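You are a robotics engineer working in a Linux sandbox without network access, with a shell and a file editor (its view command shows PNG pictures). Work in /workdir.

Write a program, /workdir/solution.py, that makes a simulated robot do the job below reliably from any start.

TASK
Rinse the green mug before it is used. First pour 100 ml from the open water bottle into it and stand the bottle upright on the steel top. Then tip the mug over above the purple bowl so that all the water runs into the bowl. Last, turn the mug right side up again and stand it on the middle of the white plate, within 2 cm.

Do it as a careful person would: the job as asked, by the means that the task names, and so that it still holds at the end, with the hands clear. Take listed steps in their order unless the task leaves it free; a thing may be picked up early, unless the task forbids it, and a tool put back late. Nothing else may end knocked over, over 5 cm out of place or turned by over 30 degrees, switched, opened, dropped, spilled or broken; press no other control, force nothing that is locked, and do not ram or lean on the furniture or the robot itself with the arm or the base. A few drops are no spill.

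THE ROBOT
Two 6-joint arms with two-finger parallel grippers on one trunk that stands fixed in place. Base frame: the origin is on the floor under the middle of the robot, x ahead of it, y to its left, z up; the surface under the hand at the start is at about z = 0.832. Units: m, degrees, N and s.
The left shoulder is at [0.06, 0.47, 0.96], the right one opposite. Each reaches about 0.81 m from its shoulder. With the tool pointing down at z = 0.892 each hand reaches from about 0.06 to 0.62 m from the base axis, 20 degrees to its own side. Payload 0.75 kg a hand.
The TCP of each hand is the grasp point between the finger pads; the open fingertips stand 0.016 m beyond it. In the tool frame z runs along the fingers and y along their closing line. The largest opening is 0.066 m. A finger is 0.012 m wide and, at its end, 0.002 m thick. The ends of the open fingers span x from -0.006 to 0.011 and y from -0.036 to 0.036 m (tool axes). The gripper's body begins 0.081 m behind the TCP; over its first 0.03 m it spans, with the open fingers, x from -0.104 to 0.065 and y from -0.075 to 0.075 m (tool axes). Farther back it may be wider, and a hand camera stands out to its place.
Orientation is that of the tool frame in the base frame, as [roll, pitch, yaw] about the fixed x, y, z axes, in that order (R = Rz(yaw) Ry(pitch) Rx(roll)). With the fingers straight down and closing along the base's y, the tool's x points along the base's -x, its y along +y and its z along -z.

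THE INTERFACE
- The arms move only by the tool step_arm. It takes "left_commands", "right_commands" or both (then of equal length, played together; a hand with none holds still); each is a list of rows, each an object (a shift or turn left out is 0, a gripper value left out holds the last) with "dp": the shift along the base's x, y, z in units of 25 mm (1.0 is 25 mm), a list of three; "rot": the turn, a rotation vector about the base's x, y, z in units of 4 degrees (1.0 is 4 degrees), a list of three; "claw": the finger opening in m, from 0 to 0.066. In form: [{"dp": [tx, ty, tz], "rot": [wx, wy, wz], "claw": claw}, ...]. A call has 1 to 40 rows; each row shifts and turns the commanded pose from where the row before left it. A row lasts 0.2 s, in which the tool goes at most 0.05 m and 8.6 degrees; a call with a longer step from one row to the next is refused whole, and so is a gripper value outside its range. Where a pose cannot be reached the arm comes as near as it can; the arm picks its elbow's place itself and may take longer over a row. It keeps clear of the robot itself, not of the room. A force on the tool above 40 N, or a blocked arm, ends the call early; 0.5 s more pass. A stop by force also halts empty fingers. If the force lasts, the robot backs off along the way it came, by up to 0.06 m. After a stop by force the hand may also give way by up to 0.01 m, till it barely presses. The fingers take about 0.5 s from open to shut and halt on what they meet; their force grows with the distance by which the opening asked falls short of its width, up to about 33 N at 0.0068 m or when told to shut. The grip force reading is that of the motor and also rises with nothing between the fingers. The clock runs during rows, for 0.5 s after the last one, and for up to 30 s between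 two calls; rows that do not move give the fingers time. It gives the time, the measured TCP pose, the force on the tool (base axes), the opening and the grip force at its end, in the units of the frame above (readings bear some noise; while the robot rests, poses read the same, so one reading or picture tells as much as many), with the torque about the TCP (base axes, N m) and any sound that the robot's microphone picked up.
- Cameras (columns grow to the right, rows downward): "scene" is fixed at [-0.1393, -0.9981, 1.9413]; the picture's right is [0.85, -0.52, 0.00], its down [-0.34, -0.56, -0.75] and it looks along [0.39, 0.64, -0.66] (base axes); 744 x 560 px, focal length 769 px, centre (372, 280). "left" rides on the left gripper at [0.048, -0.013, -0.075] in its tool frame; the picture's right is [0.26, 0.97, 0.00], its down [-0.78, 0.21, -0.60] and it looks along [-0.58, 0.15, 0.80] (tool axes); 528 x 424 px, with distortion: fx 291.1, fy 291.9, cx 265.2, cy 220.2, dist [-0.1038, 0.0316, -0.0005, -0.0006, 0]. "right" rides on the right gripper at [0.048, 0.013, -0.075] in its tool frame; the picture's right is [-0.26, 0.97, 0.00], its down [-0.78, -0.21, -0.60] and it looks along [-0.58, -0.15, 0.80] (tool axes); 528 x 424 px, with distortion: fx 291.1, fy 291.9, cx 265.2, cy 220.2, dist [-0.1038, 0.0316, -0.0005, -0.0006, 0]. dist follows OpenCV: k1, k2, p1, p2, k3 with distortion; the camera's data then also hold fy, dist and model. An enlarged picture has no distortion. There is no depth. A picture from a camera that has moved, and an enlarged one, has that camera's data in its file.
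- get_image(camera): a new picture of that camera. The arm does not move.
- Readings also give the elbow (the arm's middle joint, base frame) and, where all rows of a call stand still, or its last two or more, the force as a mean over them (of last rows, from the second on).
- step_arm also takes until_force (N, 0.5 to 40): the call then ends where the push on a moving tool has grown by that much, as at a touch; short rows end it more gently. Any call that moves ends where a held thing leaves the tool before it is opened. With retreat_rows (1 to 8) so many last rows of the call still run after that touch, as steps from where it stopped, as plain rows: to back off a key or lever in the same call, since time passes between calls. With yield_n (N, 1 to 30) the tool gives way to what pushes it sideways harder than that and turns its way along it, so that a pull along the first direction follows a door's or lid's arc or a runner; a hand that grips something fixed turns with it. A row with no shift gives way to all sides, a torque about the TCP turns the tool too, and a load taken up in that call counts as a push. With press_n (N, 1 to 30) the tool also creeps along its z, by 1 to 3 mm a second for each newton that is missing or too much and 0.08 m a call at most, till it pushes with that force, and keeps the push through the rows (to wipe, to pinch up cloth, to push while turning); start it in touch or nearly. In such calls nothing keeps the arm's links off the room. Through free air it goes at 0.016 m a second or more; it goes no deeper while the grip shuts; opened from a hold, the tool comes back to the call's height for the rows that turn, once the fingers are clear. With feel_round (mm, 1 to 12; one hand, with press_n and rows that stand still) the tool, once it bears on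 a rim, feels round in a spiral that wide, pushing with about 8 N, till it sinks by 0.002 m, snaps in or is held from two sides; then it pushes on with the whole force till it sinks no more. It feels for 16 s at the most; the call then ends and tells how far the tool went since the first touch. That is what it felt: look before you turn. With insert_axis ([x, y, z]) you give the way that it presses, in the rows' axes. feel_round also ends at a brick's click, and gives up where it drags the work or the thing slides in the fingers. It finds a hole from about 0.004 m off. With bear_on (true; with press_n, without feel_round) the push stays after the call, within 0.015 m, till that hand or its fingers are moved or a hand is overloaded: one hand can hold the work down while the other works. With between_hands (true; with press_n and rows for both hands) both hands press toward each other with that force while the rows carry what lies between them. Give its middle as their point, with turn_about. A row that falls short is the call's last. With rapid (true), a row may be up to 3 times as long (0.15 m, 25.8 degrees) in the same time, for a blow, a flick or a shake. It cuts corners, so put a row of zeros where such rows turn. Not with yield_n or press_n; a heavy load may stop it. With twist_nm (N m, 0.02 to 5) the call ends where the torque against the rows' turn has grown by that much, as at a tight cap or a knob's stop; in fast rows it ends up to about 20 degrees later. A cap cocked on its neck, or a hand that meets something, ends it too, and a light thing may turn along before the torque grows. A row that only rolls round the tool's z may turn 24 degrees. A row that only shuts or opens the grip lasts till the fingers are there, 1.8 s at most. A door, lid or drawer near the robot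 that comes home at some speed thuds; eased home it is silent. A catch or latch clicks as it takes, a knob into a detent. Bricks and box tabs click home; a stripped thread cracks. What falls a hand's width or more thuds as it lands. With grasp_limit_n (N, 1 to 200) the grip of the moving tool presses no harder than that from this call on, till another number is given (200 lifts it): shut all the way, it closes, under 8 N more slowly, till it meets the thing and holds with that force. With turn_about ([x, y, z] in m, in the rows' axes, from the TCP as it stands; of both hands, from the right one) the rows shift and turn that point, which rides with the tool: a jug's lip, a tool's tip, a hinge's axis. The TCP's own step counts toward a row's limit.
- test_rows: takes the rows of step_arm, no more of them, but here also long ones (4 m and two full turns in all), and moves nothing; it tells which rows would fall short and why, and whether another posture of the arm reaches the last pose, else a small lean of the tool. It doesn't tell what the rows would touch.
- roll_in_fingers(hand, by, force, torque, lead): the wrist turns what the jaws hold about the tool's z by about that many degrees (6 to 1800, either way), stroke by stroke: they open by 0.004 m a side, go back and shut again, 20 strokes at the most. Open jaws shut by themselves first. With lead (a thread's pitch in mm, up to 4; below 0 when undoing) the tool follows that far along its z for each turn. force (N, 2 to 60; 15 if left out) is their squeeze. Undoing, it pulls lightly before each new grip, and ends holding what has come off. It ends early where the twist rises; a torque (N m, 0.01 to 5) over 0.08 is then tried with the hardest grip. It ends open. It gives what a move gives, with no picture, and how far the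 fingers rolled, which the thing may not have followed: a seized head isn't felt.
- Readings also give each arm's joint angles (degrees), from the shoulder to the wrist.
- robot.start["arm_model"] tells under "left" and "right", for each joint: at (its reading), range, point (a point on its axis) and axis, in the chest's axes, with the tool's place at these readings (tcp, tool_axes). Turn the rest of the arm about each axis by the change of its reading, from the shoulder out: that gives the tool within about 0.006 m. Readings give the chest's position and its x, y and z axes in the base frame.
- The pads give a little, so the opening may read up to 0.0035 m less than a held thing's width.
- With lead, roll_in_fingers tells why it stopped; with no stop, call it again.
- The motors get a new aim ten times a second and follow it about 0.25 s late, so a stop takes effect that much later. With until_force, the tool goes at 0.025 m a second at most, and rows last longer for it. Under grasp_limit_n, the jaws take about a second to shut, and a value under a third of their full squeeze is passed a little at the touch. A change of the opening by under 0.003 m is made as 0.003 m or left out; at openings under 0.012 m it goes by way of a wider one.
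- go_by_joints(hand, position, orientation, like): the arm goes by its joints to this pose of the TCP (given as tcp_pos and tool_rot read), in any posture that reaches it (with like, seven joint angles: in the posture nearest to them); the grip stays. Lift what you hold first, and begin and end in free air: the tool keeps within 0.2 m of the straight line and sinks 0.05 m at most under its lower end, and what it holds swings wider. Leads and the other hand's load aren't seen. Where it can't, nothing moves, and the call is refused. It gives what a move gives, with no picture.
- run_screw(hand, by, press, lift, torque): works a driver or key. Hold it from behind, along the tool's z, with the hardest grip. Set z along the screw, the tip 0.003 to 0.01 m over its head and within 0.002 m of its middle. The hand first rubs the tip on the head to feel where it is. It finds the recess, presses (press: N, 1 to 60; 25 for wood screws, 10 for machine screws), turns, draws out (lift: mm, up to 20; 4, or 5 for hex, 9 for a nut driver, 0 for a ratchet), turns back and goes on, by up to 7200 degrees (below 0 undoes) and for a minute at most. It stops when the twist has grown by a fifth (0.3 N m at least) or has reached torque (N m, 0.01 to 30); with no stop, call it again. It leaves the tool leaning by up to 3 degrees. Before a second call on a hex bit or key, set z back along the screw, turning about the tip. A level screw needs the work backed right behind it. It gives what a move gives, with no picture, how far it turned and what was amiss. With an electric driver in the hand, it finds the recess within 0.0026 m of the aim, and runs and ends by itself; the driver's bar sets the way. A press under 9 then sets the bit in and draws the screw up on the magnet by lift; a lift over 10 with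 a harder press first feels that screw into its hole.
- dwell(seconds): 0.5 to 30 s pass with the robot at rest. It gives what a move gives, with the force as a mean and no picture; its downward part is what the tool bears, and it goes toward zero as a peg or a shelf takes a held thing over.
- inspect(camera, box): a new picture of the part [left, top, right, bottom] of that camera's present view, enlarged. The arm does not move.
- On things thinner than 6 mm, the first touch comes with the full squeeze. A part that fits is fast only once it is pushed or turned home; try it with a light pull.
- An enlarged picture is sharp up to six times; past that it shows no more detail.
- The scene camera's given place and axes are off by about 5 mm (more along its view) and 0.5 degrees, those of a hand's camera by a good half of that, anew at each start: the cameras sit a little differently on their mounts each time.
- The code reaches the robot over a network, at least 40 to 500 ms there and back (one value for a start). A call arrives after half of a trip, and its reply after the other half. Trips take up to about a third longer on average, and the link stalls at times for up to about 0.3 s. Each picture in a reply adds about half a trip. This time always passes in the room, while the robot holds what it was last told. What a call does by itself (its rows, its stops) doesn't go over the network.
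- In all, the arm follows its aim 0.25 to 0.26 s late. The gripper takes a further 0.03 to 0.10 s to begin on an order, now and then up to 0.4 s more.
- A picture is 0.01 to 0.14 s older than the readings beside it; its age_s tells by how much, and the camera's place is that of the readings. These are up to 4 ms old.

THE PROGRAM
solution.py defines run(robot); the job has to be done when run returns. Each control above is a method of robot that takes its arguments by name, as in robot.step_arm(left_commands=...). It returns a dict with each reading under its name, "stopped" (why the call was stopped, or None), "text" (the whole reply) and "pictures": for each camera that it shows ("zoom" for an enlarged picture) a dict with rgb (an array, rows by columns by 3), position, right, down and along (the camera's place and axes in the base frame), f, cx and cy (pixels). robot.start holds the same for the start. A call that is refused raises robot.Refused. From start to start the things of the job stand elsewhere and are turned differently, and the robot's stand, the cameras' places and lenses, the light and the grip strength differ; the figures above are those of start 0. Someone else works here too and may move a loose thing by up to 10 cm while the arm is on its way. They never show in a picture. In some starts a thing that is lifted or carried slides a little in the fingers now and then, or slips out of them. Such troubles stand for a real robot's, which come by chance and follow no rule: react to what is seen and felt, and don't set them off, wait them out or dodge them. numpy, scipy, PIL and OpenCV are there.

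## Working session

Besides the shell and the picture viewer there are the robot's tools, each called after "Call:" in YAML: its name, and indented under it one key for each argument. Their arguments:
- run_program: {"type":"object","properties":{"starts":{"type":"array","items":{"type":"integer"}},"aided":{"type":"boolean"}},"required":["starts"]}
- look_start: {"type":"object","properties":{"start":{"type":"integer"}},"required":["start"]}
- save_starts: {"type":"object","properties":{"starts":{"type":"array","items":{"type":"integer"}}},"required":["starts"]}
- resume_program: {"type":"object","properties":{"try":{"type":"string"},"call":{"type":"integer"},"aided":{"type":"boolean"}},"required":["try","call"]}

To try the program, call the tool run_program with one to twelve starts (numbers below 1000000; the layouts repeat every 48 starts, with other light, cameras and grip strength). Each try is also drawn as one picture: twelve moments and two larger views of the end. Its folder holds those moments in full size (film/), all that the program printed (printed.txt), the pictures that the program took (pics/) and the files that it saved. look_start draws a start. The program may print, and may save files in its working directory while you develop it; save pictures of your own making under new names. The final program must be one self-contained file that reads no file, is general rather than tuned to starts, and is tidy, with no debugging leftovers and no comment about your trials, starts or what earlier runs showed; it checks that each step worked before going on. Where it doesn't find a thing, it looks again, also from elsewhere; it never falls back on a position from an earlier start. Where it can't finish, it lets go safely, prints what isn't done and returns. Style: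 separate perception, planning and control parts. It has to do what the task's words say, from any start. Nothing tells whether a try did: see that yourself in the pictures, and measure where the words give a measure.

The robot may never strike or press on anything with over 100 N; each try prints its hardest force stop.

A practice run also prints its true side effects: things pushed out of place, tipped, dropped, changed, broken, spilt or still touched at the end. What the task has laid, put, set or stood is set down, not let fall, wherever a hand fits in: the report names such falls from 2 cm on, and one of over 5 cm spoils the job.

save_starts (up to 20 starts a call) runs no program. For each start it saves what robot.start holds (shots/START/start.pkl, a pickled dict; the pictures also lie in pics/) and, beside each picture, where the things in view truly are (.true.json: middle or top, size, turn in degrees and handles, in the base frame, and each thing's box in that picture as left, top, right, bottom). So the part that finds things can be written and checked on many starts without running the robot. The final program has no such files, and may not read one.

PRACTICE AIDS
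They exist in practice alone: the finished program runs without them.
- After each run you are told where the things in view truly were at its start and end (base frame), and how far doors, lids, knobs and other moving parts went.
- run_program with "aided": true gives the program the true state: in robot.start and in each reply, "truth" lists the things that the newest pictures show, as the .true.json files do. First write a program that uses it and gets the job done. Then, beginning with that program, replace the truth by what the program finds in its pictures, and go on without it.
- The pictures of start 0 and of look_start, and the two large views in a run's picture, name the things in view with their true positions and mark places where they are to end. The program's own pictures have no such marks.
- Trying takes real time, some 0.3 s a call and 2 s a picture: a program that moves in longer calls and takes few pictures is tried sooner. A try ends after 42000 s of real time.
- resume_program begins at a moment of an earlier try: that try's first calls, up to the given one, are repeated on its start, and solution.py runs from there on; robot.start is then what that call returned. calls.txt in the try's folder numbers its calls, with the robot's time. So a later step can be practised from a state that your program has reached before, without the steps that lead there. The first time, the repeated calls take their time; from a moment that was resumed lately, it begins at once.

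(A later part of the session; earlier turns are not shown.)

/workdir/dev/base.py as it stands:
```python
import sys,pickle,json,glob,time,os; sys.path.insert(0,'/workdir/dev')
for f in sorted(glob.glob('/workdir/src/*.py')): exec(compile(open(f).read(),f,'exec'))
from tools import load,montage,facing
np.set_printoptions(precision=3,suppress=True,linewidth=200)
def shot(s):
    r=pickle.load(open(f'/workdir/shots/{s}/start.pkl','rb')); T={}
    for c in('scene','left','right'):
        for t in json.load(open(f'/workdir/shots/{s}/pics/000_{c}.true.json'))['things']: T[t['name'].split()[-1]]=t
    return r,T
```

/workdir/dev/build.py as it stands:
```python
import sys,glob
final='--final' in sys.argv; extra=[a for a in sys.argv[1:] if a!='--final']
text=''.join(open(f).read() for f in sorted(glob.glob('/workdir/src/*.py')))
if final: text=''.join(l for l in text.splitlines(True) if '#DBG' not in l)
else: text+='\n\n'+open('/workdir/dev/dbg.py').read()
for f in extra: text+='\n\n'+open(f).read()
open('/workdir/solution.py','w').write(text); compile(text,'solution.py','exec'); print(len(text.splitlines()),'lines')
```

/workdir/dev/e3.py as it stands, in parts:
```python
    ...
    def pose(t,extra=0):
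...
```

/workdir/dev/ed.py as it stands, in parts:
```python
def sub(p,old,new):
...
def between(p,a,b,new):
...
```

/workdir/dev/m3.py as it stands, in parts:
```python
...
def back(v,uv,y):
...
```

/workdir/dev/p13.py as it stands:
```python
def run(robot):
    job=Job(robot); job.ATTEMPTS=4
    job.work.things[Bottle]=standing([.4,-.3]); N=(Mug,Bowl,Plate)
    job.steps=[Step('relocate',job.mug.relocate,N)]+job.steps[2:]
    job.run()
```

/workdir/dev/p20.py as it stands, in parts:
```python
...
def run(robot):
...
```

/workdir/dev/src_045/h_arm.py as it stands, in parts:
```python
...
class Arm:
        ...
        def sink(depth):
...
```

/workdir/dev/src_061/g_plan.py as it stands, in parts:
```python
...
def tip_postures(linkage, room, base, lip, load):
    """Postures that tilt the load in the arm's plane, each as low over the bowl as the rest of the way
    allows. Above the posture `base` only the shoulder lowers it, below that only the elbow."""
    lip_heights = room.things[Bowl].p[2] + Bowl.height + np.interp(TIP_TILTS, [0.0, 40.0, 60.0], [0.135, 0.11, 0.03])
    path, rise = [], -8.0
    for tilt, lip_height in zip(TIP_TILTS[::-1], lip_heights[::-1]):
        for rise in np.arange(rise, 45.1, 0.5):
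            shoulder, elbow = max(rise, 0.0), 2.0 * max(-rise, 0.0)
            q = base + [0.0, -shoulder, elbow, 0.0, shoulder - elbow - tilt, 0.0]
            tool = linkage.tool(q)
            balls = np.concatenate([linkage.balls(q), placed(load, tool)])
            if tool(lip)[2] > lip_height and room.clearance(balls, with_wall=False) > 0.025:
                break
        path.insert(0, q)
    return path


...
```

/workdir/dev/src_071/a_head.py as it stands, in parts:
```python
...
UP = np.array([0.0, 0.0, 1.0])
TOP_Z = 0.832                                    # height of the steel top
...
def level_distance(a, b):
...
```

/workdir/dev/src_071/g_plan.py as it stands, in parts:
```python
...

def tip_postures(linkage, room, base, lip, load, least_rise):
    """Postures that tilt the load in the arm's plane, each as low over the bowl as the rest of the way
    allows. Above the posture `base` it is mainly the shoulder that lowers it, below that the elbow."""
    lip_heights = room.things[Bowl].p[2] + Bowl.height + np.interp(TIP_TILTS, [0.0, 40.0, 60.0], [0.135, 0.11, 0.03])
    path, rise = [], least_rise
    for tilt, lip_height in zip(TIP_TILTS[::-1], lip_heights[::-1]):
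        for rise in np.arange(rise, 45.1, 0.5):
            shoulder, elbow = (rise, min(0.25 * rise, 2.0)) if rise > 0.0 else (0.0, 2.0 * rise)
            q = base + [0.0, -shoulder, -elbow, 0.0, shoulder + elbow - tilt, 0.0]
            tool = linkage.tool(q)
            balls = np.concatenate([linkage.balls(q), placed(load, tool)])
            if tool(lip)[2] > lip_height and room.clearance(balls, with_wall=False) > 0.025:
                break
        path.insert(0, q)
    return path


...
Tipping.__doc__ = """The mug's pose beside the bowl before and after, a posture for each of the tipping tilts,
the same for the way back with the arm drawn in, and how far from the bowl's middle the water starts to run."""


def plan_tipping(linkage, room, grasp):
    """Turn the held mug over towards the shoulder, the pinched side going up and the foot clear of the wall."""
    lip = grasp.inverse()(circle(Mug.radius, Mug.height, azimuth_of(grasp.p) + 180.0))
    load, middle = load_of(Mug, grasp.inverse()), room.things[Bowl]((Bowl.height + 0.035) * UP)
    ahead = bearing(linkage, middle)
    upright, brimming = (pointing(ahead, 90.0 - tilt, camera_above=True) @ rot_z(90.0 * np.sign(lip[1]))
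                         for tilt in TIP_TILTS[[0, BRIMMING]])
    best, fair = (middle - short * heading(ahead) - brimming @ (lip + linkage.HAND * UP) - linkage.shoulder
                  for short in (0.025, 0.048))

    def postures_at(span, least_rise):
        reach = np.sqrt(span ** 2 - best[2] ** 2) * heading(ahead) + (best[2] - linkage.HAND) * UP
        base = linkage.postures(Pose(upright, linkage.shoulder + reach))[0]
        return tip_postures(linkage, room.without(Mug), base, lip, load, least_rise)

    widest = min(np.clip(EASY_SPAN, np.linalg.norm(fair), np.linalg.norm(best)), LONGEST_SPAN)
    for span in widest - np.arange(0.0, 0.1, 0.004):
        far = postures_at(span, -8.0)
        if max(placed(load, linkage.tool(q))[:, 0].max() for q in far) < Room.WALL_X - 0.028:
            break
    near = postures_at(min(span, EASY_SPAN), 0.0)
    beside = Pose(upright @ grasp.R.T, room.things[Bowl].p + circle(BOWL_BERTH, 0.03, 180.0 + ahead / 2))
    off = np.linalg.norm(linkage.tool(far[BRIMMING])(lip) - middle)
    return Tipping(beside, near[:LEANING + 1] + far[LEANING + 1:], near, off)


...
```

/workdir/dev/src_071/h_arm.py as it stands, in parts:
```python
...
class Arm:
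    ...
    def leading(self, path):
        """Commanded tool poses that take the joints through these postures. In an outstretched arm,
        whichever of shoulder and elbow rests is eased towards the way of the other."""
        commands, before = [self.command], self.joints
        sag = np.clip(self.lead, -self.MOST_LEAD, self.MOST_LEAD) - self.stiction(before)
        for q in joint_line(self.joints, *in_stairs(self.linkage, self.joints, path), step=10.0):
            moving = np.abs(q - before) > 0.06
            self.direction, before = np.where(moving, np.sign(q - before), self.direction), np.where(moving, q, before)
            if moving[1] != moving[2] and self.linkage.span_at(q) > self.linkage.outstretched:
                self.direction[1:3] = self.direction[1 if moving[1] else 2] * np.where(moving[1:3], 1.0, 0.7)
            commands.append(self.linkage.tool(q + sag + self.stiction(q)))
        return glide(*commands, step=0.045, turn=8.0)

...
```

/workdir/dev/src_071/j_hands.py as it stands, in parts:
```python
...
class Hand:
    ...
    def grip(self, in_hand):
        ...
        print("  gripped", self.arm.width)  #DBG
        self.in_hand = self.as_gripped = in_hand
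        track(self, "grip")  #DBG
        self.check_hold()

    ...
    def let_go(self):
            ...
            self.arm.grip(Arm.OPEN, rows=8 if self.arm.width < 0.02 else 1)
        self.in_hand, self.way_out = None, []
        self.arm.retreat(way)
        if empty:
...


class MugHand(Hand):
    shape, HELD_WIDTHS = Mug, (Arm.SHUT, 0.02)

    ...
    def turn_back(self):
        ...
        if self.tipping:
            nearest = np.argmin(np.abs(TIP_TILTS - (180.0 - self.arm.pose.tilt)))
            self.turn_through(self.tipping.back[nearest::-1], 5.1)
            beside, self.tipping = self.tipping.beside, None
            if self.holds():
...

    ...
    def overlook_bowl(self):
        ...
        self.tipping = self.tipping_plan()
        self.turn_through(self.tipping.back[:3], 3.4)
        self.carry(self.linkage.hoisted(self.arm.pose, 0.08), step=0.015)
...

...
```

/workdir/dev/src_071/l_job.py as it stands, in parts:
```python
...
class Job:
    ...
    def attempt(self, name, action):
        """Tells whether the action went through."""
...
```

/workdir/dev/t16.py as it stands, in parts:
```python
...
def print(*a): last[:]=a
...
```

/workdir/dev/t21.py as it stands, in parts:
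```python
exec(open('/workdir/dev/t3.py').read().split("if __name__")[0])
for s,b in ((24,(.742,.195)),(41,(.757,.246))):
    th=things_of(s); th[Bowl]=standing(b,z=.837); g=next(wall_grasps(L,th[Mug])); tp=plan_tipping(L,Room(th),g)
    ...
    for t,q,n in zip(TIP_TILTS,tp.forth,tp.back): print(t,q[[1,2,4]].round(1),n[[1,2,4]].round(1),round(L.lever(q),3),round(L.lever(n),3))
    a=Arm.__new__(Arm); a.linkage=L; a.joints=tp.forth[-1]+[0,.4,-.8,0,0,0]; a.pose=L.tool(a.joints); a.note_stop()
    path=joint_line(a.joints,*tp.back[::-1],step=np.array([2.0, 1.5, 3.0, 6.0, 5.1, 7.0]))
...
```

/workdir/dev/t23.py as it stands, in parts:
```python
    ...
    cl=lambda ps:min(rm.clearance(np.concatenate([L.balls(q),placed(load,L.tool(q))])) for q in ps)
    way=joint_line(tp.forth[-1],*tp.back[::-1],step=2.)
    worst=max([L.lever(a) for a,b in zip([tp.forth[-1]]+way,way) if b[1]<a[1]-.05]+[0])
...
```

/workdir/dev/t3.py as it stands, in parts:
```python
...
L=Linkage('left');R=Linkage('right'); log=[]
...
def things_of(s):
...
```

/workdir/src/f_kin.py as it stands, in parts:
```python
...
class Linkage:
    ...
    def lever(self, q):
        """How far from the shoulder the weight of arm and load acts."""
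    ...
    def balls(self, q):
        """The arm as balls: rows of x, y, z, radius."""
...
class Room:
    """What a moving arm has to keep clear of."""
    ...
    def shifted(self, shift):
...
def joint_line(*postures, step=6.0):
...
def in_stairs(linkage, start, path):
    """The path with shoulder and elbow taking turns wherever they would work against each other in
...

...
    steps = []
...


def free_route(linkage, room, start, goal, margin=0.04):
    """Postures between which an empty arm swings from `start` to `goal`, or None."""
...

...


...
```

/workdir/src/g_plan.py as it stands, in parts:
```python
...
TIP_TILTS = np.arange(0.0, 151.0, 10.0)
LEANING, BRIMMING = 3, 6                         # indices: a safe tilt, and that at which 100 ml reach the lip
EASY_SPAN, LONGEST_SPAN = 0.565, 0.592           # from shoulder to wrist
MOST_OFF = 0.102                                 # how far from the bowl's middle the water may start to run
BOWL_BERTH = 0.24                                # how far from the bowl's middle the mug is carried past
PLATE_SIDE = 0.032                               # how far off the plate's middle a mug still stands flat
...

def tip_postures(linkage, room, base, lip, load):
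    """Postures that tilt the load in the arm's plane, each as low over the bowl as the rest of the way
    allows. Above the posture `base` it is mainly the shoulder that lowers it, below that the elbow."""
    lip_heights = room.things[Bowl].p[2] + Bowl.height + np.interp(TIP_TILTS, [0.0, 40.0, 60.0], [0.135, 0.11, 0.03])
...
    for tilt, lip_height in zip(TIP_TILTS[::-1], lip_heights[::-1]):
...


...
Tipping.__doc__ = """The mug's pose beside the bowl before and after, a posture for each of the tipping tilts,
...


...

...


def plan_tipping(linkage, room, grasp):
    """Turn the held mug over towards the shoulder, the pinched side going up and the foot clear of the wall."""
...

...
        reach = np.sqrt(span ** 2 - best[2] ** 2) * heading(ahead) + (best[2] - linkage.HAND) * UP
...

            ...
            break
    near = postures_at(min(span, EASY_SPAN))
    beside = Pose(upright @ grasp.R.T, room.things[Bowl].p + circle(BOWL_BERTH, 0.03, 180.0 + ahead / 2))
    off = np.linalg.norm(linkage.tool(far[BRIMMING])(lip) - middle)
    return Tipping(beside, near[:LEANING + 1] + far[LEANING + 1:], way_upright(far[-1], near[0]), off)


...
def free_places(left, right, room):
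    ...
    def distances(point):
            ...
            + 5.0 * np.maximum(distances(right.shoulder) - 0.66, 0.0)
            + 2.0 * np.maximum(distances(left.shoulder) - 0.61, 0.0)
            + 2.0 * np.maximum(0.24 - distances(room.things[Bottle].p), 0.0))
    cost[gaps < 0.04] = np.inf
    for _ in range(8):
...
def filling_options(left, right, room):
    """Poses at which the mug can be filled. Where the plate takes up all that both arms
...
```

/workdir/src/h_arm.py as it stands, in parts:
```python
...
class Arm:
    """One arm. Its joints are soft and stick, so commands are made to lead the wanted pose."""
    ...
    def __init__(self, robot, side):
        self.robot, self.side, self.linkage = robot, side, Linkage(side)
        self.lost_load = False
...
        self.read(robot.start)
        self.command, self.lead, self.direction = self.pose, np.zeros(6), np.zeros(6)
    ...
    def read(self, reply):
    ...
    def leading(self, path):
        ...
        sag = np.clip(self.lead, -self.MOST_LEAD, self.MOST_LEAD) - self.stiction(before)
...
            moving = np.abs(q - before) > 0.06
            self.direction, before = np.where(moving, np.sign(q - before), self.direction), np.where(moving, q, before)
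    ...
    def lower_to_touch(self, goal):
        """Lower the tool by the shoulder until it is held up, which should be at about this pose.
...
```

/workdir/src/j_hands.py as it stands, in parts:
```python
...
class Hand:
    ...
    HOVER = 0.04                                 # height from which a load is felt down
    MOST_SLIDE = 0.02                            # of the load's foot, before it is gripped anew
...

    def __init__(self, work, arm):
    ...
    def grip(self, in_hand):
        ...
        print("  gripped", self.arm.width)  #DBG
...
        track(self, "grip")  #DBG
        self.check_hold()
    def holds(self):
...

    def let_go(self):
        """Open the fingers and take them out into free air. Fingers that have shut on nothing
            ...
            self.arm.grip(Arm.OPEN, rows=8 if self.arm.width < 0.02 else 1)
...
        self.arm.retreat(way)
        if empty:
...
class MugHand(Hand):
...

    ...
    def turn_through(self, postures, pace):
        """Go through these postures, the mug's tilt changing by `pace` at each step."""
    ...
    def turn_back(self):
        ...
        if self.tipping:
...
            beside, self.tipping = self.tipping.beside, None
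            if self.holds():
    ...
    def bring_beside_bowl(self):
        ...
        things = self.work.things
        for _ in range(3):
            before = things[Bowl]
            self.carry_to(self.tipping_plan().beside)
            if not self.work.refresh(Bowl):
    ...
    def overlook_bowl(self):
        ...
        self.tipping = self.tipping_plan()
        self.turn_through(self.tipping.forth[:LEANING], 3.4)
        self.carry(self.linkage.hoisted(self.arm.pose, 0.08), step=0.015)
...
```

```bash
cd /workdir; diff -rq src dev/src_071; cat dev/ed.py; cat > /tmp/e1.py <<'E'
import sys; sys.path.insert(0,'dev'); from ed import *
sub('g_plan','''the same for the way back with the arm drawn in, and how far from the bowl's middle the water starts to run."""
''','''the postures of the way back, and how far from the bowl's middle the water starts to run."""


def way_upright(tipped, upright):
    """Postures that turn the hand back. The shoulder rises first, while the hand points up and its lever is short."""
    def pointing_up(q):
        return np.array([*q[:4], max(8.0 - q[1] - q[2], -98.0), q[5]])

    raised = upright.copy()
    raised[2] = min(upright[2], tipped[2] - 0.45 * (tipped[1] - upright[1]))       # the elbow goes along
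    return [tipped, *joint_line(tipped, pointing_up(tipped), pointing_up(raised), upright, step=10.0)]
''')
sub('g_plan','''    def postures_at(span, least_rise):''','''    def postures_at(span):''')
sub('g_plan','''base, lip, load, least_rise)

    widest''','''base, lip, load)

    widest''')
sub('g_plan','''def tip_postures(linkage, room, base, lip, load, least_rise):''','''def tip_postures(linkage, room, base, lip, load):''')
sub('g_plan','''    path, rise = [], least_rise''','''    path, rise = [], min(base[2] - 60.0, -16.0) / 2''')
sub('g_plan','''postures_at(span, -8.0)''','''postures_at(span)''')
sub('g_plan','''postures_at(min(span, EASY_SPAN), 0.0)''','''postures_at(min(span, EASY_SPAN))''')
sub('g_plan','''far[LEANING + 1:], near, off)''','''far[LEANING + 1:], way_upright(far[-1], near[0]), off)''')
sub('j_hands','''            nearest = np.argmin(np.abs(TIP_TILTS - (180.0 - self.arm.pose.tilt)))
            self.turn_through(self.tipping.back[nearest::-1], 5.1)
''','''            ways = [way[k:] for way in (self.tipping.back, self.tipping.forth[-2::-1]) for k in range(len(way))]
            self.turn_through(min(ways, key=lambda way: np.abs(way[0] - self.arm.joints).sum()), 5.1)
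''')
sub('j_hands','self.tipping.back[:3]','self.tipping.forth[:LEANING]')
sub('f_kin','''def free_route(''','''def gently_raised(linkage, start, path, easy_lever):
    """The path in short steps wherever the shoulder rises with more than this lever: in a hurry it would jam."""
    steps = []
    for before, q in zip([start, *path], path):
        strain = (linkage.lever(before) - easy_lever) if q[1] < before[1] else -1.0
        rise = np.interp(strain, [-0.03, 0.0, 0.025], [10.0, 1.0, 0.35])
        steps += joint_line(before, q, step=np.array([10.0, rise, 10.0, 10.0, 10.0, 10.0]))
    return steps


def free_route(''')
sub('h_arm','''        for q in joint_line(self.joints, *in_stairs(self.linkage, self.joints, path), step=10.0):
''','''        for q in gently_raised(self.linkage, self.joints, in_stairs(self.linkage, self.joints, path), self.easy_lever):
''')
sub('h_arm','''        self.lost_load = False
        self.read(robot.start)''','''        self.lost_load = False
        self.easy_lever = np.inf                 # up to which the shoulder raises the present load with ease
        self.read(robot.start)''')
sub('j_hands','''    MOST_SLIDE = 0.02                            # of the load's foot, before it is gripped anew
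''','''    MOST_SLIDE = 0.02                            # of the load's foot, before it is gripped anew
    EASY_LEVER = np.inf                          # beyond which the load has to be raised slowly
''')
sub('j_hands','''        self.in_hand = self.as_gripped = in_hand
''','''        self.in_hand, self.as_gripped, self.arm.easy_lever = in_hand, in_hand, self.EASY_LEVER
''')
sub('j_hands','''        self.in_hand, self.way_out = None, []
''','''        self.in_hand, self.way_out, self.arm.easy_lever = None, [], np.inf
''')
sub('j_hands','''    shape, HELD_WIDTHS = Mug, (Arm.SHUT, 0.02)''','''    shape, HELD_WIDTHS, EASY_LEVER = Mug, (Arm.SHUT, 0.02), 0.52''')
E
python3 /tmp/e1.py; python3 dev/t23.py | awk 'NR%3==1 || NR>45'; python3 dev/t22.py
```

```text
def sub(p,old,new):
    p='/workdir/src/'+p+'.py'; s=open(p).read(); assert s.count(old)==1,(p,s.count(old),old[:60]); open(p,'w').write(s.replace(old,new))
def between(p,a,b,new):
    p='/workdir/src/'+p+'.py'; s=open(p).read(); i=s.index(a); j=s.index(b,i) if b else len(s); open(p,'w').write(s[:i]+new+s[j:])
0.508 42 [ -6. 104.  82.] [ 10. 106.   4.] [ 11. 122. -53.] [  11.  122. -103.] [ -6. 104.  82.] 0.414 0.057 0.005
0.575 9 [ 7. 87. 86.] [21. 88. 10.] [ 22. 105. -47.] [ 22. 105. -97.] [ 7. 87. 86.] 0.487 0.056 0.007
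0.656 34 [26. 58. 95.] [38. 60. 21.] [ 39.  76. -35.] [ 39.  76. -85.] [26. 58. 95.] 0.58 0.059 0.007
0.672 39 [31. 52. 98.] [42. 53. 25.] [ 43.  70. -32.] [ 43.  70. -82.] [31. 52. 98.] 0.597 0.056 0.006
0.69 36 [31. 52. 98.] [43. 54. 24.] [ 43.  70. -32.] [ 43.  70. -82.] [31. 52. 98.] 0.597 0.049 0.005
0.695 15 [31. 52. 98.] [43. 53. 24.] [ 43.  69. -32.] [ 43.  69. -82.] [31. 52. 98.] 0.598 0.048 0.005
0.7 29 [31. 52. 98.] [45. 50. 25.] [ 45.  66. -31.] [ 45.  66. -81.] [31. 52. 98.] 0.602 0.048 0.006
0.705 20 [31. 52. 98.] [46. 47. 27.] [ 46.  63. -29.] [ 46.  63. -79.] [31. 52. 98.] 0.606 0.046 0.006
0.709 16 [31. 52. 98.] [48. 45. 28.] [ 48.  61. -28.] [ 48.  61. -78.] [31. 52. 98.] 0.61 0.05 0.006
0.716 30 [31. 52. 98.] [50. 41. 29.] [ 50.  60. -30.] [ 50.  60. -80.] [31. 52. 98.] 0.613 0.033 0.003
0.721 10 [31. 52. 98.] [52. 37. 31.] [ 52.  56. -28.] [ 52.  60. -82.] [31. 52. 98.] 0.616 0.034 -0.001
0.728 45 [31. 52. 98.] [52. 36. 32.] [ 52.  55. -27.] [ 52.  60. -82.] [31. 52. 98.] 0.617 0.027 -0.003
0.73 25 [31. 52. 98.] [52. 36. 32.] [ 52.  55. -27.] [ 52.  60. -82.] [31. 52. 98.] 0.617 0.025 -0.002
0.73 38 [31. 52. 98.] [52. 36. 32.] [ 52.  55. -27.] [ 52.  60. -82.] [31. 52. 98.] 0.617 0.024 -0.001
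0.734 35 [31. 52. 98.] [52. 36. 32.] [ 52.  55. -27.] [ 52.  60. -82.] [31. 52. 98.] 0.617 0.028 -0.002
0.744 1 [31. 52. 98.] [52. 36. 32.] [ 52.  54. -26.] [ 52.  60. -82.] [31. 52. 98.] 0.617 0.029 -0.003
0.745 14 [31. 52. 98.] [52. 36. 32.] [ 52.  54. -26.] [ 52.  60. -82.] [31. 52. 98.] 0.617 0.028 -0.002
0.747 24 [31. 52. 98.] [52. 36. 32.] [ 52.  54. -26.] [ 52.  60. -82.] [31. 52. 98.] 0.617 0.028 -0.003
0 top 0.365 0.484 end 0.59
1 top 0.35 0.548 end 0.556
2 plate 0.496 0.5 end 0.487
3 plate 0.494 0.496 end 0.478
4 plate 0.549 0.522 end 0.543
5 plate 0.536 0.511 end 0.523
6 top 0.407 0.405 end 0.585
7 top 0.385 0.497 end 0.574
8 top 0.317 0.493 end 0.558
9 top 0.408 0.384 end 0.579
10 top 0.349 0.523 end 0.557
11 plate 0.486 0.514 end 0.472
12 top 0.584 0.486 end 0.421
13 plate 0.524 0.516 end 0.512
14 top 0.287 0.55 end 0.562
15 plate 0.537 0.5 end 0.523
16 top 0.331 0.517 end 0.532
17 top 0.36 0.47 end 0.559
18 top 0.582 0.509 end 0.488
19 top 0.367 0.512 end 0.559
20 plate 0.506 0.504 end 0.499
21 top 0.365 0.458 end 0.571
22 plate 0.486 0.514 end 0.477
23 plate 0.534 0.537 end 0.52
24 top 0.38 0.55 end 0.565
25 plate 0.539 0.533 end 0.527
26 plate 0.538 0.537 end 0.529
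27 plate 0.549 0.534 end 0.546
28 top 0.578 0.433 end 0.434
29 top 0.363 0.503 end 0.559
30 plate 0.497 0.514 end 0.489
31 plate 0.502 0.316 end 0.49
32 plate 0.527 0.528 end 0.52
33 top 0.381 0.535 end 0.567
34 top 0.322 0.463 end 0.526
35 top 0.349 0.534 end 0.569
36 top 0.35 0.494 end 0.558
37 top 0.378 0.527 end 0.565
38 plate 0.493 0.529 end 0.482
39 top 0.361 0.471 end 0.56
40 top 0.336 0.32 end 0.546
41 plate 0.52 0.539 end 0.509
42 top 0.333 0.313 end 0.537
43 top 0.353 0.53 end 0.56
44 plate 0.536 0.535 end 0.516
45 top 0.297 0.538 end 0.545
46 plate 0.509 0.527 end 0.5
47 top 0.405 0.52 end 0.581
```

```bash
cd /workdir; cat > /tmp/e2.py <<'E'
import sys; sys.path.insert(0,'dev'); from ed import *
sub('g_plan','''    path, rise = [], min(base[2] - 60.0, -16.0) / 2''','''    path, rise = [], -8.0''')
between('g_plan','def way_upright','def plan_tipping','''def way_upright(tipped, upright):
    """Postures that turn the hand back. The shoulder rises first, the elbow going along,
    while the hand points up and so has little leverage."""
    def pointing_up(shoulder, elbow):
        return np.array([tipped[0], shoulder, elbow, tipped[3], max(8.0 - shoulder - elbow, -98.0), tipped[5]])

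    low = pointing_up(tipped[1], max(tipped[2], 60.0))
    high = pointing_up(upright[1], min(upright[2], low[2] - 0.45 * (low[1] - upright[1])))
    return [tipped, *joint_line(tipped, low, high, upright, step=10.0)]


''')
E
python3 /tmp/e2.py; sed -i 's/\*tp.back\[::-1\]/*tp.back/' dev/t23.py dev/t21.py; python3 dev/t23.py | awk 'NR%3==1 || NR>45'; sed -i 's/\[:14\]/[:60]/; s/,(41,(.757,.246))/,/' dev/t21.py; python3 dev/t21.py | tail -61 | cut -c 25- | paste - - - -
cat > /tmp/t.py <<'E'
exec(open('/workdir/dev/t3.py').read().split("if __name__")[0])
HOME=np.array([35.1,24.5,33,0,123,60.1])
for s in (12,18,28):
    th=things_of(s); room=Room(th,R.balls(HOME)); print(s,{k.name:v.p[:2] for k,v in th.items()})
    for e,g in filling_options(L,R,room): print('  ',round(e,2),g.p,round(level_distance(g.p,L.shoulder),3))
E
python3 /tmp/t.py
```

```text
0.508 42 [ -6. 104.  82.] [ 10. 106.   4.] [ 11. 122. -53.] [  11.  122. -103.] [ -6. 104.  82.] 0.377 0.057 0.041
0.575 9 [ 7. 87. 86.] [21. 88. 10.] [ 22. 105. -47.] [ 22. 105. -97.] [ 7. 87. 86.] 0.445 0.056 0.043
0.656 34 [26. 58. 95.] [38. 60. 21.] [ 39.  76. -35.] [ 39.  76. -85.] [26. 58. 95.] 0.529 0.059 0.042
0.672 39 [31. 52. 98.] [42. 53. 25.] [ 43.  70. -32.] [ 43.  70. -82.] [31. 52. 98.] 0.544 0.056 0.041
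0.69 36 [31. 52. 98.] [43. 54. 24.] [ 43.  70. -32.] [ 43.  70. -82.] [31. 52. 98.] 0.544 0.049 0.044
0.695 15 [31. 52. 98.] [43. 53. 24.] [ 43.  69. -32.] [ 43.  69. -82.] [31. 52. 98.] 0.545 0.048 0.045
0.7 29 [31. 52. 98.] [45. 50. 25.] [ 45.  66. -31.] [ 45.  66. -81.] [31. 52. 98.] 0.55 0.048 0.046
0.705 20 [31. 52. 98.] [46. 47. 27.] [ 46.  63. -29.] [ 46.  63. -79.] [31. 52. 98.] 0.555 0.046 0.048
0.709 16 [31. 52. 98.] [48. 45. 28.] [ 48.  61. -28.] [ 48.  61. -78.] [31. 52. 98.] 0.559 0.05 0.049
0.716 30 [31. 52. 98.] [50. 40. 30.] [ 50.  56. -26.] [ 50.  56. -76.] [31. 52. 98.] 0.564 0.028 0.049
0.721 10 [31. 52. 98.] [52. 37. 32.] [ 52.  53. -24.] [ 52.  53. -74.] [31. 52. 98.] 0.568 0.051 0.034
0.728 45 [31. 52. 98.] [52. 36. 32.] [ 52.  52. -24.] [ 52.  52. -74.] [31. 52. 98.] 0.569 0.049 0.036
0.73 25 [31. 52. 98.] [52. 36. 32.] [ 52.  52. -24.] [ 52.  52. -74.] [31. 52. 98.] 0.569 0.047 0.037
0.73 38 [31. 52. 98.] [50. 39. 30.] [ 50.  55. -26.] [ 50.  55. -76.] [31. 52. 98.] 0.566 0.026 0.051
0.734 35 [31. 52. 98.] [52. 36. 32.] [ 52.  52. -24.] [ 52.  52. -74.] [31. 52. 98.] 0.569 0.033 0.04
0.744 1 [31. 52. 98.] [52. 36. 32.] [ 52.  52. -24.] [ 52.  52. -74.] [31. 52. 98.] 0.569 0.041 0.047
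0.745 14 [31. 52. 98.] [52. 36. 32.] [ 52.  52. -24.] [ 52.  52. -74.] [31. 52. 98.] 0.569 0.04 0.048
0.747 24 [31. 52. 98.] [52. 36. 32.] [ 52.  52. -24.] [ 52.  52. -74.] [31. 52. 98.] 0.569 0.04 0.049
	1.7  51.9 -73.6] 0.5 0.599	51.7  54.6 -81.7] 0.512 0.59	51.7  57.3 -89.9] 0.523 0.579
51.7  60.  -98. ] 0.537 0.568	44.5  56.8 -89.5] 0.582 0.562	37.3  53.5 -81. ] 0.611 0.542	30.2  50.3 -72.5] 0.633 0.508
30.2  50.4 -63. ] 0.638 0.52	30.2  50.5 -53.5] 0.639 0.53	 [ 30.2  50.5 -44.1] 0.636 0.54	] [ 30.2  50.6 -34.6] 0.633 0.549
] [ 30.2  50.7 -25.1] 0.63 0.557	] [ 30.2  50.8 -15.6] 0.625 0.562	] [30.2 50.8 -6.1] 0.618 0.566	] [30.2 50.9  3.4] 0.609 0.569
] [30.2 51.  12.8] 0.599 0.569	   0.    -73.588 -90.   ]		
12 {'mug': array([0.343, 0.436]), 'bowl': array([0.736, 0.342]), 'plate': array([0.37 , 0.133]), 'bottle': array([ 0.288, -0.21 ])}
   0.74 [ 0.499 -0.06   0.832] 0.688
   0.75 [ 0.529 -0.03   0.832] 0.686
   0.82 [ 0.454 -0.075  0.832] 0.673
   -1.0 [ 0.559 -0.06   0.832] 0.728
   -1.0 [ 0.499 -0.105  0.832] 0.723
   0.82 [ 0.319 -0.075  0.832] 0.603
   0.88 [ 0.409 -0.09   0.832] 0.66
   0.75 [ 0.559 -0.     0.832] 0.685
   0.8 [0.355 0.105 0.839] 0.47
   0.8 [0.338 0.131 0.839] 0.438
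18 {'mug': array([0.25 , 0.246]), 'bowl': array([0.698, 0.174]), 'plate': array([0.32 , 0.014]), 'bottle': array([ 0.314, -0.373]), 'lid': array([ 0.48, -0.35])}
   0.69 [ 0.549 -0.028  0.832] 0.698
   0.82 [0.534 0.017 0.832] 0.656
   -1.0 [ 0.534 -0.073  0.832] 0.721
   -1.0 [ 0.504 -0.103  0.832] 0.725
   -1.0 [ 0.579 -0.058  0.832] 0.74
   0.32 [0.279 0.227 0.832] 0.327
   -1.0 [ 0.489 -0.148  0.832] 0.752
   0.68 [0.534 0.062 0.832] 0.625
   0.8 [ 0.305 -0.014  0.839] 0.543
   0.8 [0.288 0.013 0.839] 0.511
28 {'mug': array([0.277, 0.341]), 'bowl': array([0.648, 0.245]), 'plate': array([0.321, 0.078]), 'bottle': array([ 0.361, -0.284]), 'lid': array([ 0.48, -0.25])}
   0.79 [ 0.535 -0.014  0.832] 0.678
   0.78 [ 0.505 -0.044  0.832] 0.68
   0.76 [ 0.475 -0.074  0.832] 0.684
   -1.0 [ 0.55  -0.059  0.832] 0.721
   -1.0 [ 0.52  -0.089  0.832] 0.724
   0.92 [0.535 0.031 0.832] 0.647
   0.54 [ 0.28  -0.134  0.832] 0.643
   0.72 [ 0.445 -0.104  0.832] 0.691
   0.8 [0.307 0.049 0.839] 0.488
   0.8 [0.289 0.075 0.839] 0.456Traceback (most recent call last):
  File "/workdir/dev/t21.py", line 9, in <module>
    for c in a.leading(path)[:60]: print('   ',a.nearest_posture(c,a.joints)[[1,2,4]].round(1), min(L.postures(c),key=lambda q:abs(q[3]))[[1,2,4]].round(1))
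             ~~~~~~~~~^^^^^^
  File "/workdir/src/h_arm.py", line 79, in leading
    for q in gently_raised(self.linkage, self.joints, in_stairs(self.linkage, self.joints, path), self.easy_lever):
                                                                                                  ^^^^^^^^^^^^^^^
AttributeError: 'Arm' object has no attribute 'easy_lever'
```

```bash
cd /workdir; cat > /tmp/e3.py <<'E'
import sys; sys.path.insert(0,'dev'); from ed import *
sub('g_plan','''            + 2.0 * np.maximum(distances(left.shoulder) - 0.61, 0.0)
''','')
sub('g_plan','''    cost[gaps < 0.04] = np.inf''','''    cost[(gaps < 0.04) | (distances(left.shoulder) > FARTHEST_LIFT)] = np.inf''')
sub('g_plan','''BOWL_BERTH = 0.24 ''','''FARTHEST_LIFT = 0.59                             # how far from its shoulder the left arm lifts the filled mug
BOWL_BERTH = 0.24 ''')
sub('j_hands','''    def let_go(self):''','''    def sink(self):
        """Lower the load right where it is, until something bears it."""
        self.arm.lower_to_touch(self.arm.pose.shifted((TOP_Z - (self.arm.pose @ self.in_hand).p[2]) * UP))

    def let_go(self):''')
sub('l_job','''            for _ in range(3):
                if hand.holds():
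                    self.attempt(f"put the {hand.shape.name} down", hand.put_back)''','''            for put_down in [hand.put_back] * 3 + [hand.sink]:
                if hand.holds():
                    self.attempt(f"put the {hand.shape.name} down", put_down)''')
E
python3 /tmp/e3.py; sed -i 's/a.linkage=L;/a.linkage=L; a.easy_lever=.52;/; s/\[:60\]/[:100]/' dev/t21.py; python3 dev/t21.py | grep '^    ' | sed 's/.*\] \[/[/' | paste - - - - - ; (python3 dev/t3.py 'range(24)' > /tmp/a.txt & python3 dev/t3.py 'range(24,48)' > /tmp/b.txt; wait); cat /tmp/a.txt /tmp/b.txt; python3 dev/build.py dev/p13.py
```

```text
[ 49.1  50.8 -73. ]	[ 48.9  50.6 -72.6]	[ 51.3  52.3 -73.8]	[ 51.3  53.7 -77.9]	[ 51.3  55.  -81.9]
[ 51.2  56.4 -86. ]	[ 51.2  57.7 -90.1]	[ 51.2  59.1 -94.1]	[ 51.2  60.4 -98.2]	[ 48.7  59.5 -97.5]
[ 48.4  59.3 -97.1]	[ 48.1  59.2 -96.8]	[ 47.9  59.1 -96.4]	[ 47.6  59.  -96.1]	[ 47.3  58.8 -95.8]
[ 47.   58.7 -95.4]	[ 46.7  58.6 -95.1]	[ 46.4  58.4 -94.7]	[ 46.1  58.3 -94.4]	[ 45.8  58.2 -94.1]
[ 45.6  58.1 -93.7]	[ 45.3  57.9 -93.4]	[ 45.   57.8 -93. ]	[ 44.7  57.7 -92.7]	[ 44.4  57.5 -92.4]
[ 44.1  57.4 -92. ]	[ 43.8  57.3 -91.7]	[ 43.6  57.1 -91.3]	[ 43.3  57.  -91. ]	[ 43.   56.9 -90.7]
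[ 42.7  56.8 -90.3]	[ 42.4  56.6 -90. ]	[ 42.1  56.5 -89.6]	[ 41.8  56.4 -89.3]	[ 41.6  56.2 -89. ]
[ 41.3  56.1 -88.6]	[ 41.   56.  -88.3]	[ 40.7  55.9 -87.9]	[ 40.4  55.7 -87.6]	[ 40.1  55.6 -87.3]
[ 39.8  55.5 -86.9]	[ 39.6  55.3 -86.6]	[ 39.3  55.2 -86.2]	[ 39.   55.1 -85.9]	[ 38.7  55.  -85.6]
[ 38.4  54.8 -85.2]	[ 38.1  54.7 -84.9]	[ 37.8  54.6 -84.5]	[ 37.6  54.4 -84.2]	[ 37.3  54.3 -83.9]
[ 37.   54.2 -83.5]	[ 36.7  54.1 -83.2]	[ 36.4  53.9 -82.8]	[ 36.1  53.8 -82.5]	[ 35.9  53.7 -82.2]
[ 35.6  53.5 -81.8]	[ 35.3  53.4 -81.5]	[ 35.   53.3 -81.1]	[ 34.7  53.1 -80.8]	[ 34.4  53.  -80.4]
[ 34.   52.8 -79.9]	[ 33.7  52.7 -79.5]	[ 33.3  52.5 -79.1]	[ 32.8  52.3 -78.5]	[ 32.4  52.1 -78. ]
[ 31.9  51.9 -77.4]	[ 31.2  51.5 -76.5]	[ 30.5  51.2 -75.7]	[ 29.8  50.9 -74.8]	[ 29.   50.6 -74. ]
[ 27.6  49.9 -72.3]	[ 27.6  50.  -67.6]	[ 28.5  50.6 -65.3]	[ 29.6  50.8 -62.8]	[ 29.6  50.8 -58.1]
[ 29.6  50.9 -53.3]	[ 29.7  50.9 -48.6]	[ 29.7  50.9 -43.9]	[ 29.7  51.  -39.1]	[ 29.7  51.  -34.4]
[ 29.7  51.1 -29.6]	[ 29.7  51.1 -24.9]	[ 29.7  51.1 -20.1]	[ 29.7  51.2 -15.4]	[ 29.7  51.2 -10.7]
[29.7 51.2 -5.9]	[29.7 51.3 -1.2]	[29.7 51.3  3.6]	[29.7 51.4  8.3]	[29.7 51.4 13. ]
[29.7 51.4 17.8]	[29.7 51.5 22.5]	[29.7 51.5 27.3]	[29.7 51.5 32. ]	[29.7 51.6 36.7]
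[29.7 51.6 41.5]	[29.7 51.6 46.2]	[29.7 51.7 51. ]	[29.7 51.7 55.7]	[29.7 51.8 60.4]
0 [0.281 0.113 0.832] 0.42 -68/-96 -81/96 lean 17 steps 7 span 0.51 set 0.76/7 2s
1 [0.284 0.155 0.832] 0.39 -81/96 -81/96 lean 1 steps 7 span 0.57 1s
2 [0.403 0.063 0.839] 0.53 -81/96 -81/96 lean 0 steps 8 span 0.52 place 0.80/9 4s
3 [0.326 0.011 0.839] 0.53 -81/96 -81/96 lean 0 steps 8 span 0.52 place 0.80/10 4s
4 [ 0.407 -0.006  0.839] 0.59 -81/96 -81/96 lean 0 steps 9 span 0.54 place 0.80/10 2s
5 [ 0.367 -0.013  0.839] 0.57 -81/96 -81/96 lean 0 steps 9 span 0.53 place 0.80/10 5s
6 [0.334 0.125 0.832] 0.44 -81/96 -81/96 lean 15 steps 7 span 0.43 set 0.81/1 2s
7 [0.319 0.138 0.832] 0.42 -81/96 -81/96 lean 10 steps 8 span 0.52 set 0.90/1 2s
8 [0.317 0.161 0.832] 0.4 -81/96 -81/96 lean 1 steps 7 span 0.52 place 0.84/10 8s
9 [0.334 0.127 0.832] 0.44 -81/96 -81/96 lean 13 steps 6 span 0.41 rinse 0.94/1 set 0.86/1 2s
10 [0.319 0.185 0.832] 0.39 -81/96 -81/96 lean 2 steps 7 span 0.55 place 0.84/10 bot 0.84/3 pour 0.85/5 3s
11 [0.342 0.03  0.839] 0.52 -81/96 -81/96 lean 0 steps 7 span 0.54 place 0.80/10 4s
12 [0.355 0.105 0.839] 0.47 -81/96 -81/96 lean 0 steps 9 span 0.51 place 0.80/10 rinse 0.93/1 set 0.93/1 4s
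13 [0.374 0.006 0.839] 0.56 -81/96 -81/96 lean 0 steps 11 span 0.54 place 0.80/10 rinse 0.92/1 set 0.92/1 4s
14 [0.287 0.152 0.832] 0.39 -68/-96 -81/96 lean 5 steps 7 span 0.57 2s
15 [ 0.352 -0.023  0.839] 0.57 -81/96 -81/96 lean 0 steps 8 span 0.52 place 0.80/9 4s
16 [0.29  0.183 0.832] 0.37 -81/96 -81/96 lean 0 steps 6 span 0.54 place 0.81/10 bot 0.81/3 6s
17 [0.289 0.146 0.832] 0.4 -81/96 -81/96 lean 3 steps 7 span 0.49 place 0.87/10 bot 0.87/6 11s
18 [ 0.305 -0.014  0.839] 0.54 -81/96 -81/96 lean 0 steps 9 span 0.53 place 0.80/10 bot 0.90/3 3s
19 [0.319 0.161 0.832] 0.4 -81/96 -81/96 lean 2 steps 6 span 0.53 place 0.84/10 5s
20 [0.416 0.06  0.839] 0.54 -81/96 -81/96 lean 0 steps 9 span 0.53 place 0.80/10 2s
21 [0.295 0.144 0.832] 0.4 -81/96 -81/96 lean 10 steps 8 span 0.48 set 0.90/1 1s
22 [0.403 0.076 0.839] 0.52 -81/96 -81/96 lean 0 steps 9 span 0.54 place 0.80/10 rinse 0.94/1 set 0.94/1 2s
23 [ 0.353 -0.02   0.839] 0.57 -81/96 -81/96 lean 0 steps 9 span 0.56 place 0.80/10 5s
24 [0.319 0.144 0.832] 0.42 -81/96 -81/96 lean 7 steps 7 span 0.57 place 0.86/10 5s
25 [ 0.37  -0.014  0.839] 0.58 -81/96 -81/96 lean 0 steps 9 span 0.56 place 0.80/10 4s
26 [0.407 0.012 0.839] 0.57 -81/96 -81/96 lean 0 steps 8 span 0.56 place 0.80/10 4s
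27 [ 0.387 -0.025  0.839] 0.59 -81/96 -81/96 lean 0 steps 8 span 0.56 place 0.80/10 5s
28 [0.307 0.049 0.839] 0.49 -81/96 -81/96 lean 0 steps 8 span 0.46 place 0.80/10 5s
29 [0.319 0.166 0.832] 0.4 -81/96 -81/96 lean 2 steps 7 span 0.53 1s
30 [0.418 0.075 0.839] 0.53 -81/96 -81/96 lean 0 steps 9 span 0.54 place 0.80/10 rinse 0.94/1 set 0.94/1 2s
31 [0.368 0.029 0.839] 0.54 -81/96 -81/96 lean 0 steps 10 span 0.35 place 0.80/8 rinse 0.89/1 set 0.89/1 5s
32 [0.428 0.044 0.839] 0.56 -81/96 -81/96 lean 0 steps 9 span 0.55 place 0.80/10 rinse 0.93/1 set 0.93/1 2s
33 [0.319 0.143 0.832] 0.42 -81/96 -81/96 lean 8 steps 7 span 0.56 place 0.86/9 7s
34 [0.277 0.185 0.832] 0.36 -81/96 -81/96 lean 0 steps 6 span 0.49 place 0.92/8 6s
35 [0.319 0.184 0.832] 0.39 -81/96 -81/96 lean 9 steps 8 span 0.56 place 0.87/10 bot 0.87/6 pour 0.87/5 5s
36 [0.276 0.15  0.832] 0.39 -81/96 -81/96 lean 2 steps 7 span 0.52 1s
37 [0.319 0.146 0.832] 0.41 -81/96 -81/96 lean 7 steps 6 span 0.55 3s
38 [0.378 0.047 0.839] 0.53 -81/96 -81/96 lean 0 steps 9 span 0.55 place 0.80/10 rinse 0.94/1 set 0.94/1 3s
39 [0.319 0.169 0.832] 0.4 -81/96 -81/96 lean 3 steps 8 span 0.50 place 0.85/10 rinse 0.94/1 set 0.94/1 3s
40 [0.286 0.174 0.832] 0.37 -81/96 -81/96 lean 0 steps 6 span 0.36 place 0.83/8 set 0.89/1 6s
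41 [0.385 0.018 0.839] 0.56 -81/96 -81/96 lean 0 steps 9 span 0.56 place 0.80/10 4s
42 [0.3   0.185 0.832] 0.37 -81/96 -81/96 lean 0 steps 6 span 0.35 place 0.85/7 bot 0.85/6 set 0.90/1 8s
43 [0.309 0.17  0.832] 0.39 -81/96 -81/96 lean 3 steps 7 span 0.55 place 0.90/10 7s
44 [0.402 0.024 0.839] 0.56 -81/96 -81/96 lean 0 steps 7 span 0.56 place 0.80/10 2s
45 [0.298 0.185 0.832] 0.37 -81/96 -81/96 lean 0 steps 6 span 0.57 place 0.92/9 4s
46 [0.402 0.045 0.839] 0.55 -81/96 -81/96 lean 0 steps 10 span 0.55 place 0.80/10 rinse 0.93/1 set 0.93/1 4s
47 [0.319 0.129 0.832] 0.43 -81/96 -81/96 lean 13 steps 7 span 0.54 set 0.86/1 1s
2355 lines
```

Call:
run_program:
  starts: [984,992,961,48]
  aided: true

```text
start 984: the program ran to its end; ended at 232 s after 211 calls; force stops 0; side effects: none; picture: runs/076_start984/film.png
truly, at the start (base frame, m): sparkling water bottle middle [0.305, -0.291, 0.938], turned 146.0 degrees; mug middle [0.305, 0.234, 0.879], turned -90.0 degrees; steel draining top top [0.54, -0.01, 0.832], turned -90.0 degrees; purple mixing bowl middle [0.752, 0.19, 0.879], turned -6.0 degrees; dinner plate middle [0.398, -0.057, 0.844], turned 100.0 degrees; lid middle [0.48, -0.25, 0.838], turned -90.0 degrees
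truly, at the end (base frame, m): sparkling water bottle middle [0.305, -0.291, 0.938], turned 146.0 degrees; mug middle [0.392, -0.056, 0.886], turned -150.0 degrees; steel draining top top [0.54, -0.01, 0.832], turned -90.0 degrees; purple mixing bowl middle [0.752, 0.19, 0.879], turned -6.0 degrees; dinner plate middle [0.398, -0.057, 0.844], turned 100.0 degrees
@@ relocate [0.319  0.1466 0.832 ]
Trouble while trying to relocate: the mug is not where it was
@@ relocate [0.319  0.1466 0.832 ]
@@ took -81 96 0.005 [-14.  -2.   5.] lean 1
@@ stood ([0.29, 0.135, 0.879], 0) -156
@@ took -82 96 0.005 [-15.  -3.   5.] lean 1
@@ brim 0.063 [ 0.   0.8 -0.8 -0.3  1.3 -0.2] ('err rad/tan/z', [-10.0, -16.0, 5.0], 47, 'lever', 0.613)
@@ tipped [-0.  -0.6  1.7  0.5 -1.4  0.4] ('err rad/tan/z', [-9.0, -19.0, 6.0], 148, 'lever', 0.596)
@@ off 13.6 drift rad/tan [-6.9  4.7 -1. ] axis [10.  9.  6.] -156
The job is done.

start 992: the program ran to its end; ended at 210 s after 232 calls; force stops 0; side effects: none; picture: runs/076_start992/film.png
truly, at the start (base frame, m): sparkling water bottle middle [0.344, -0.11, 0.938], turned -90.0 degrees; mug middle [0.353, 0.395, 0.879], turned -90.0 degrees; steel draining top top [0.54, 0.09, 0.832], turned -90.0 degrees; purple mixing bowl middle [0.776, 0.33, 0.879], turned 110.0 degrees; dinner plate middle [0.447, 0.07, 0.844], turned -90.0 degrees; tap spout middle [0.733, -0.569, 1.132], turned to 0.0 degrees (shut 0.0, open -50.0)
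truly, at the end (base frame, m): sparkling water bottle middle [0.344, -0.11, 0.938], turned -90.0 degrees; mug middle [0.44, 0.066, 0.886], turned -158.0 degrees; steel draining top top [0.54, 0.09, 0.832], turned -90.0 degrees; purple mixing bowl middle [0.776, 0.33, 0.879], turned 110.0 degrees; dinner plate middle [0.447, 0.07, 0.844], turned -90.0 degrees; tap spout middle [0.733, -0.569, 1.132], turned to 0.0 degrees (shut 0.0, open -50.0)
truly, parts that move: tap spout turns from 0 (shut) to -50 (open) degrees: 0 at the start, 0 to 0 on the way, 0 at the end
@@ relocate [0.4326 0.0431 0.8395]
@@ took -81 96 0.005 [ 1. -4.  4.] lean 2
@@ stood ([0.411, 0.04, 0.886], 0) -154
@@ took -81 96 0.0037 [-6. -7.  3.] lean 2
@@ brim 0.061 [-0.1  0.1  0.1  0.7  0.4 -0.6] ('err rad/tan/z', [4.0, -23.0, 2.0], 48, 'lever', 0.606)
@@ tipped [ 0.3  0.5 -0.1 -0.9  0.   0.7] ('err rad/tan/z', [5.0, -34.0, 4.0], 148, 'lever', 0.594)
@@ off 10.1 drift rad/tan [ 4.2 -0.9 -1. ] axis [10.  1.  7.] -146
The job is done.

start 961: the program ran to its end; ended at 233 s after 176 calls; force stops 1, the hardest at 40 N; side effects: none; picture: runs/076_start961/film.png
truly, at the start (base frame, m): sparkling water bottle middle [0.273, -0.28, 0.938], turned 68.0 degrees; mug middle [0.307, 0.229, 0.879], turned -90.0 degrees; purple mixing bowl middle [0.665, 0.037, 0.879], turned -15.0 degrees; dinner plate middle [0.325, -0.066, 0.844], turned 179.0 degrees; lid middle [0.48, -0.25, 0.838], turned -90.0 degrees
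truly, at the end (base frame, m): sparkling water bottle middle [0.273, -0.28, 0.938], turned 68.0 degrees; mug middle [0.318, -0.068, 0.886], turned -164.0 degrees; steel draining top top [0.54, -0.01, 0.832], turned -90.0 degrees; purple mixing bowl middle [0.665, 0.037, 0.879], turned -15.0 degrees; dinner plate middle [0.325, -0.066, 0.844], turned 179.0 degrees
@@ relocate [0.2813 0.1605 0.832 ]
@@ took -81 96 0.0055 [ -1. -15.   5.] lean 2
@@ stood ([0.269, 0.141, 0.879], 0) -159
@@ took -81 96 0.0055 [ -2. -17.   7.] lean 2
@@ brim 0.057 [-0.4  0.5  0.9  0.2  0.5 -0.5] ('err rad/tan/z', [-13.0, -13.0, 4.0], 46, 'lever', 0.61)
@@ tipped [ 0.3  0.6  0.2 -0.6 -0.8  0.3] ('err rad/tan/z', [-7.0, -27.0, 6.0], 148, 'lever', 0.599)
@@ stop left stopped in row 4 (left hand):  [-20.5  15.5  -4.2] [ 36.  52.  53.   0. -75. -90.] 0.566 139.7
@@ anchored left [-0.5  3.6 -4.3  0.2  1.7 -0.3] (np.float64(0.015195992570511824), np.float64(1.0405232239954707))
@@ anchored left [-0.1 -2.1  3.4  1.  -3.3 -0.6] (np.float64(0.003177752894830605), np.float64(2.252731645581895))
@@ anchored left [-0.3 -2.2  3.5  1.6 -2.4 -0.7] (np.float64(0.005871905598886792), np.float64(1.844664927854224))
@@ off 10.3 drift rad/tan [-1.5  1.3 -2.6] axis [10.  3.  5.] -163
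The job is done.

start 48: the program ran to its end; ended at 198 s after 187 calls; force stops 0; side effects: none; picture: runs/076_start48/film.png
truly, at the start (base frame, m): sparkling water bottle middle [0.446, -0.427, 0.938], turned -71.0 degrees; mug middle [0.251, 0.098, 0.879], turned -90.0 degrees; steel draining top top [0.54, -0.06, 0.832], turned -90.0 degrees; purple mixing bowl middle [0.662, 0.16, 0.879], turned 158.0 degrees; dinner plate middle [0.37, -0.137, 0.844], turned -90.0 degrees; lid middle [0.48, -0.3, 0.838], turned -90.0 degrees
truly, at the end (base frame, m): sparkling water bottle middle [0.446, -0.427, 0.938], turned -71.0 degrees; mug middle [0.363, -0.137, 0.886], turned -163.0 degrees; steel draining top top [0.54, -0.06, 0.832], turned -90.0 degrees; purple mixing bowl middle [0.662, 0.16, 0.879], turned 158.0 degrees; dinner plate middle [0.37, -0.137, 0.844], turned -90.0 degrees; lid middle [0.48, -0.3, 0.838], turned -90.0 degrees
@@ relocate [0.2856 0.1159 0.832 ]
@@ took -69 -96 0.0055 [-13.  -3.   5.] lean 3
@@ stood ([0.259, 0.107, 0.879], 0) -163
@@ took -82 96 0.0055 [-10.  -4.   5.] lean 1
@@ brim 0.041 [ 0.   0.1  0.2  0.4  0.1 -0. ] ('err rad/tan/z', [9.0, -6.0, 6.0], 50, 'lever', 0.583)
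@@ tipped [-0.1  0.5 -0.3 -0.5  0.2  0. ] ('err rad/tan/z', [8.0, -16.0, 6.0], 150, 'lever', 0.561)
@@ off 10.4 drift rad/tan [-8.2  1.7 -0.5] axis [10.  4.  7.] -161
The job is done.
```

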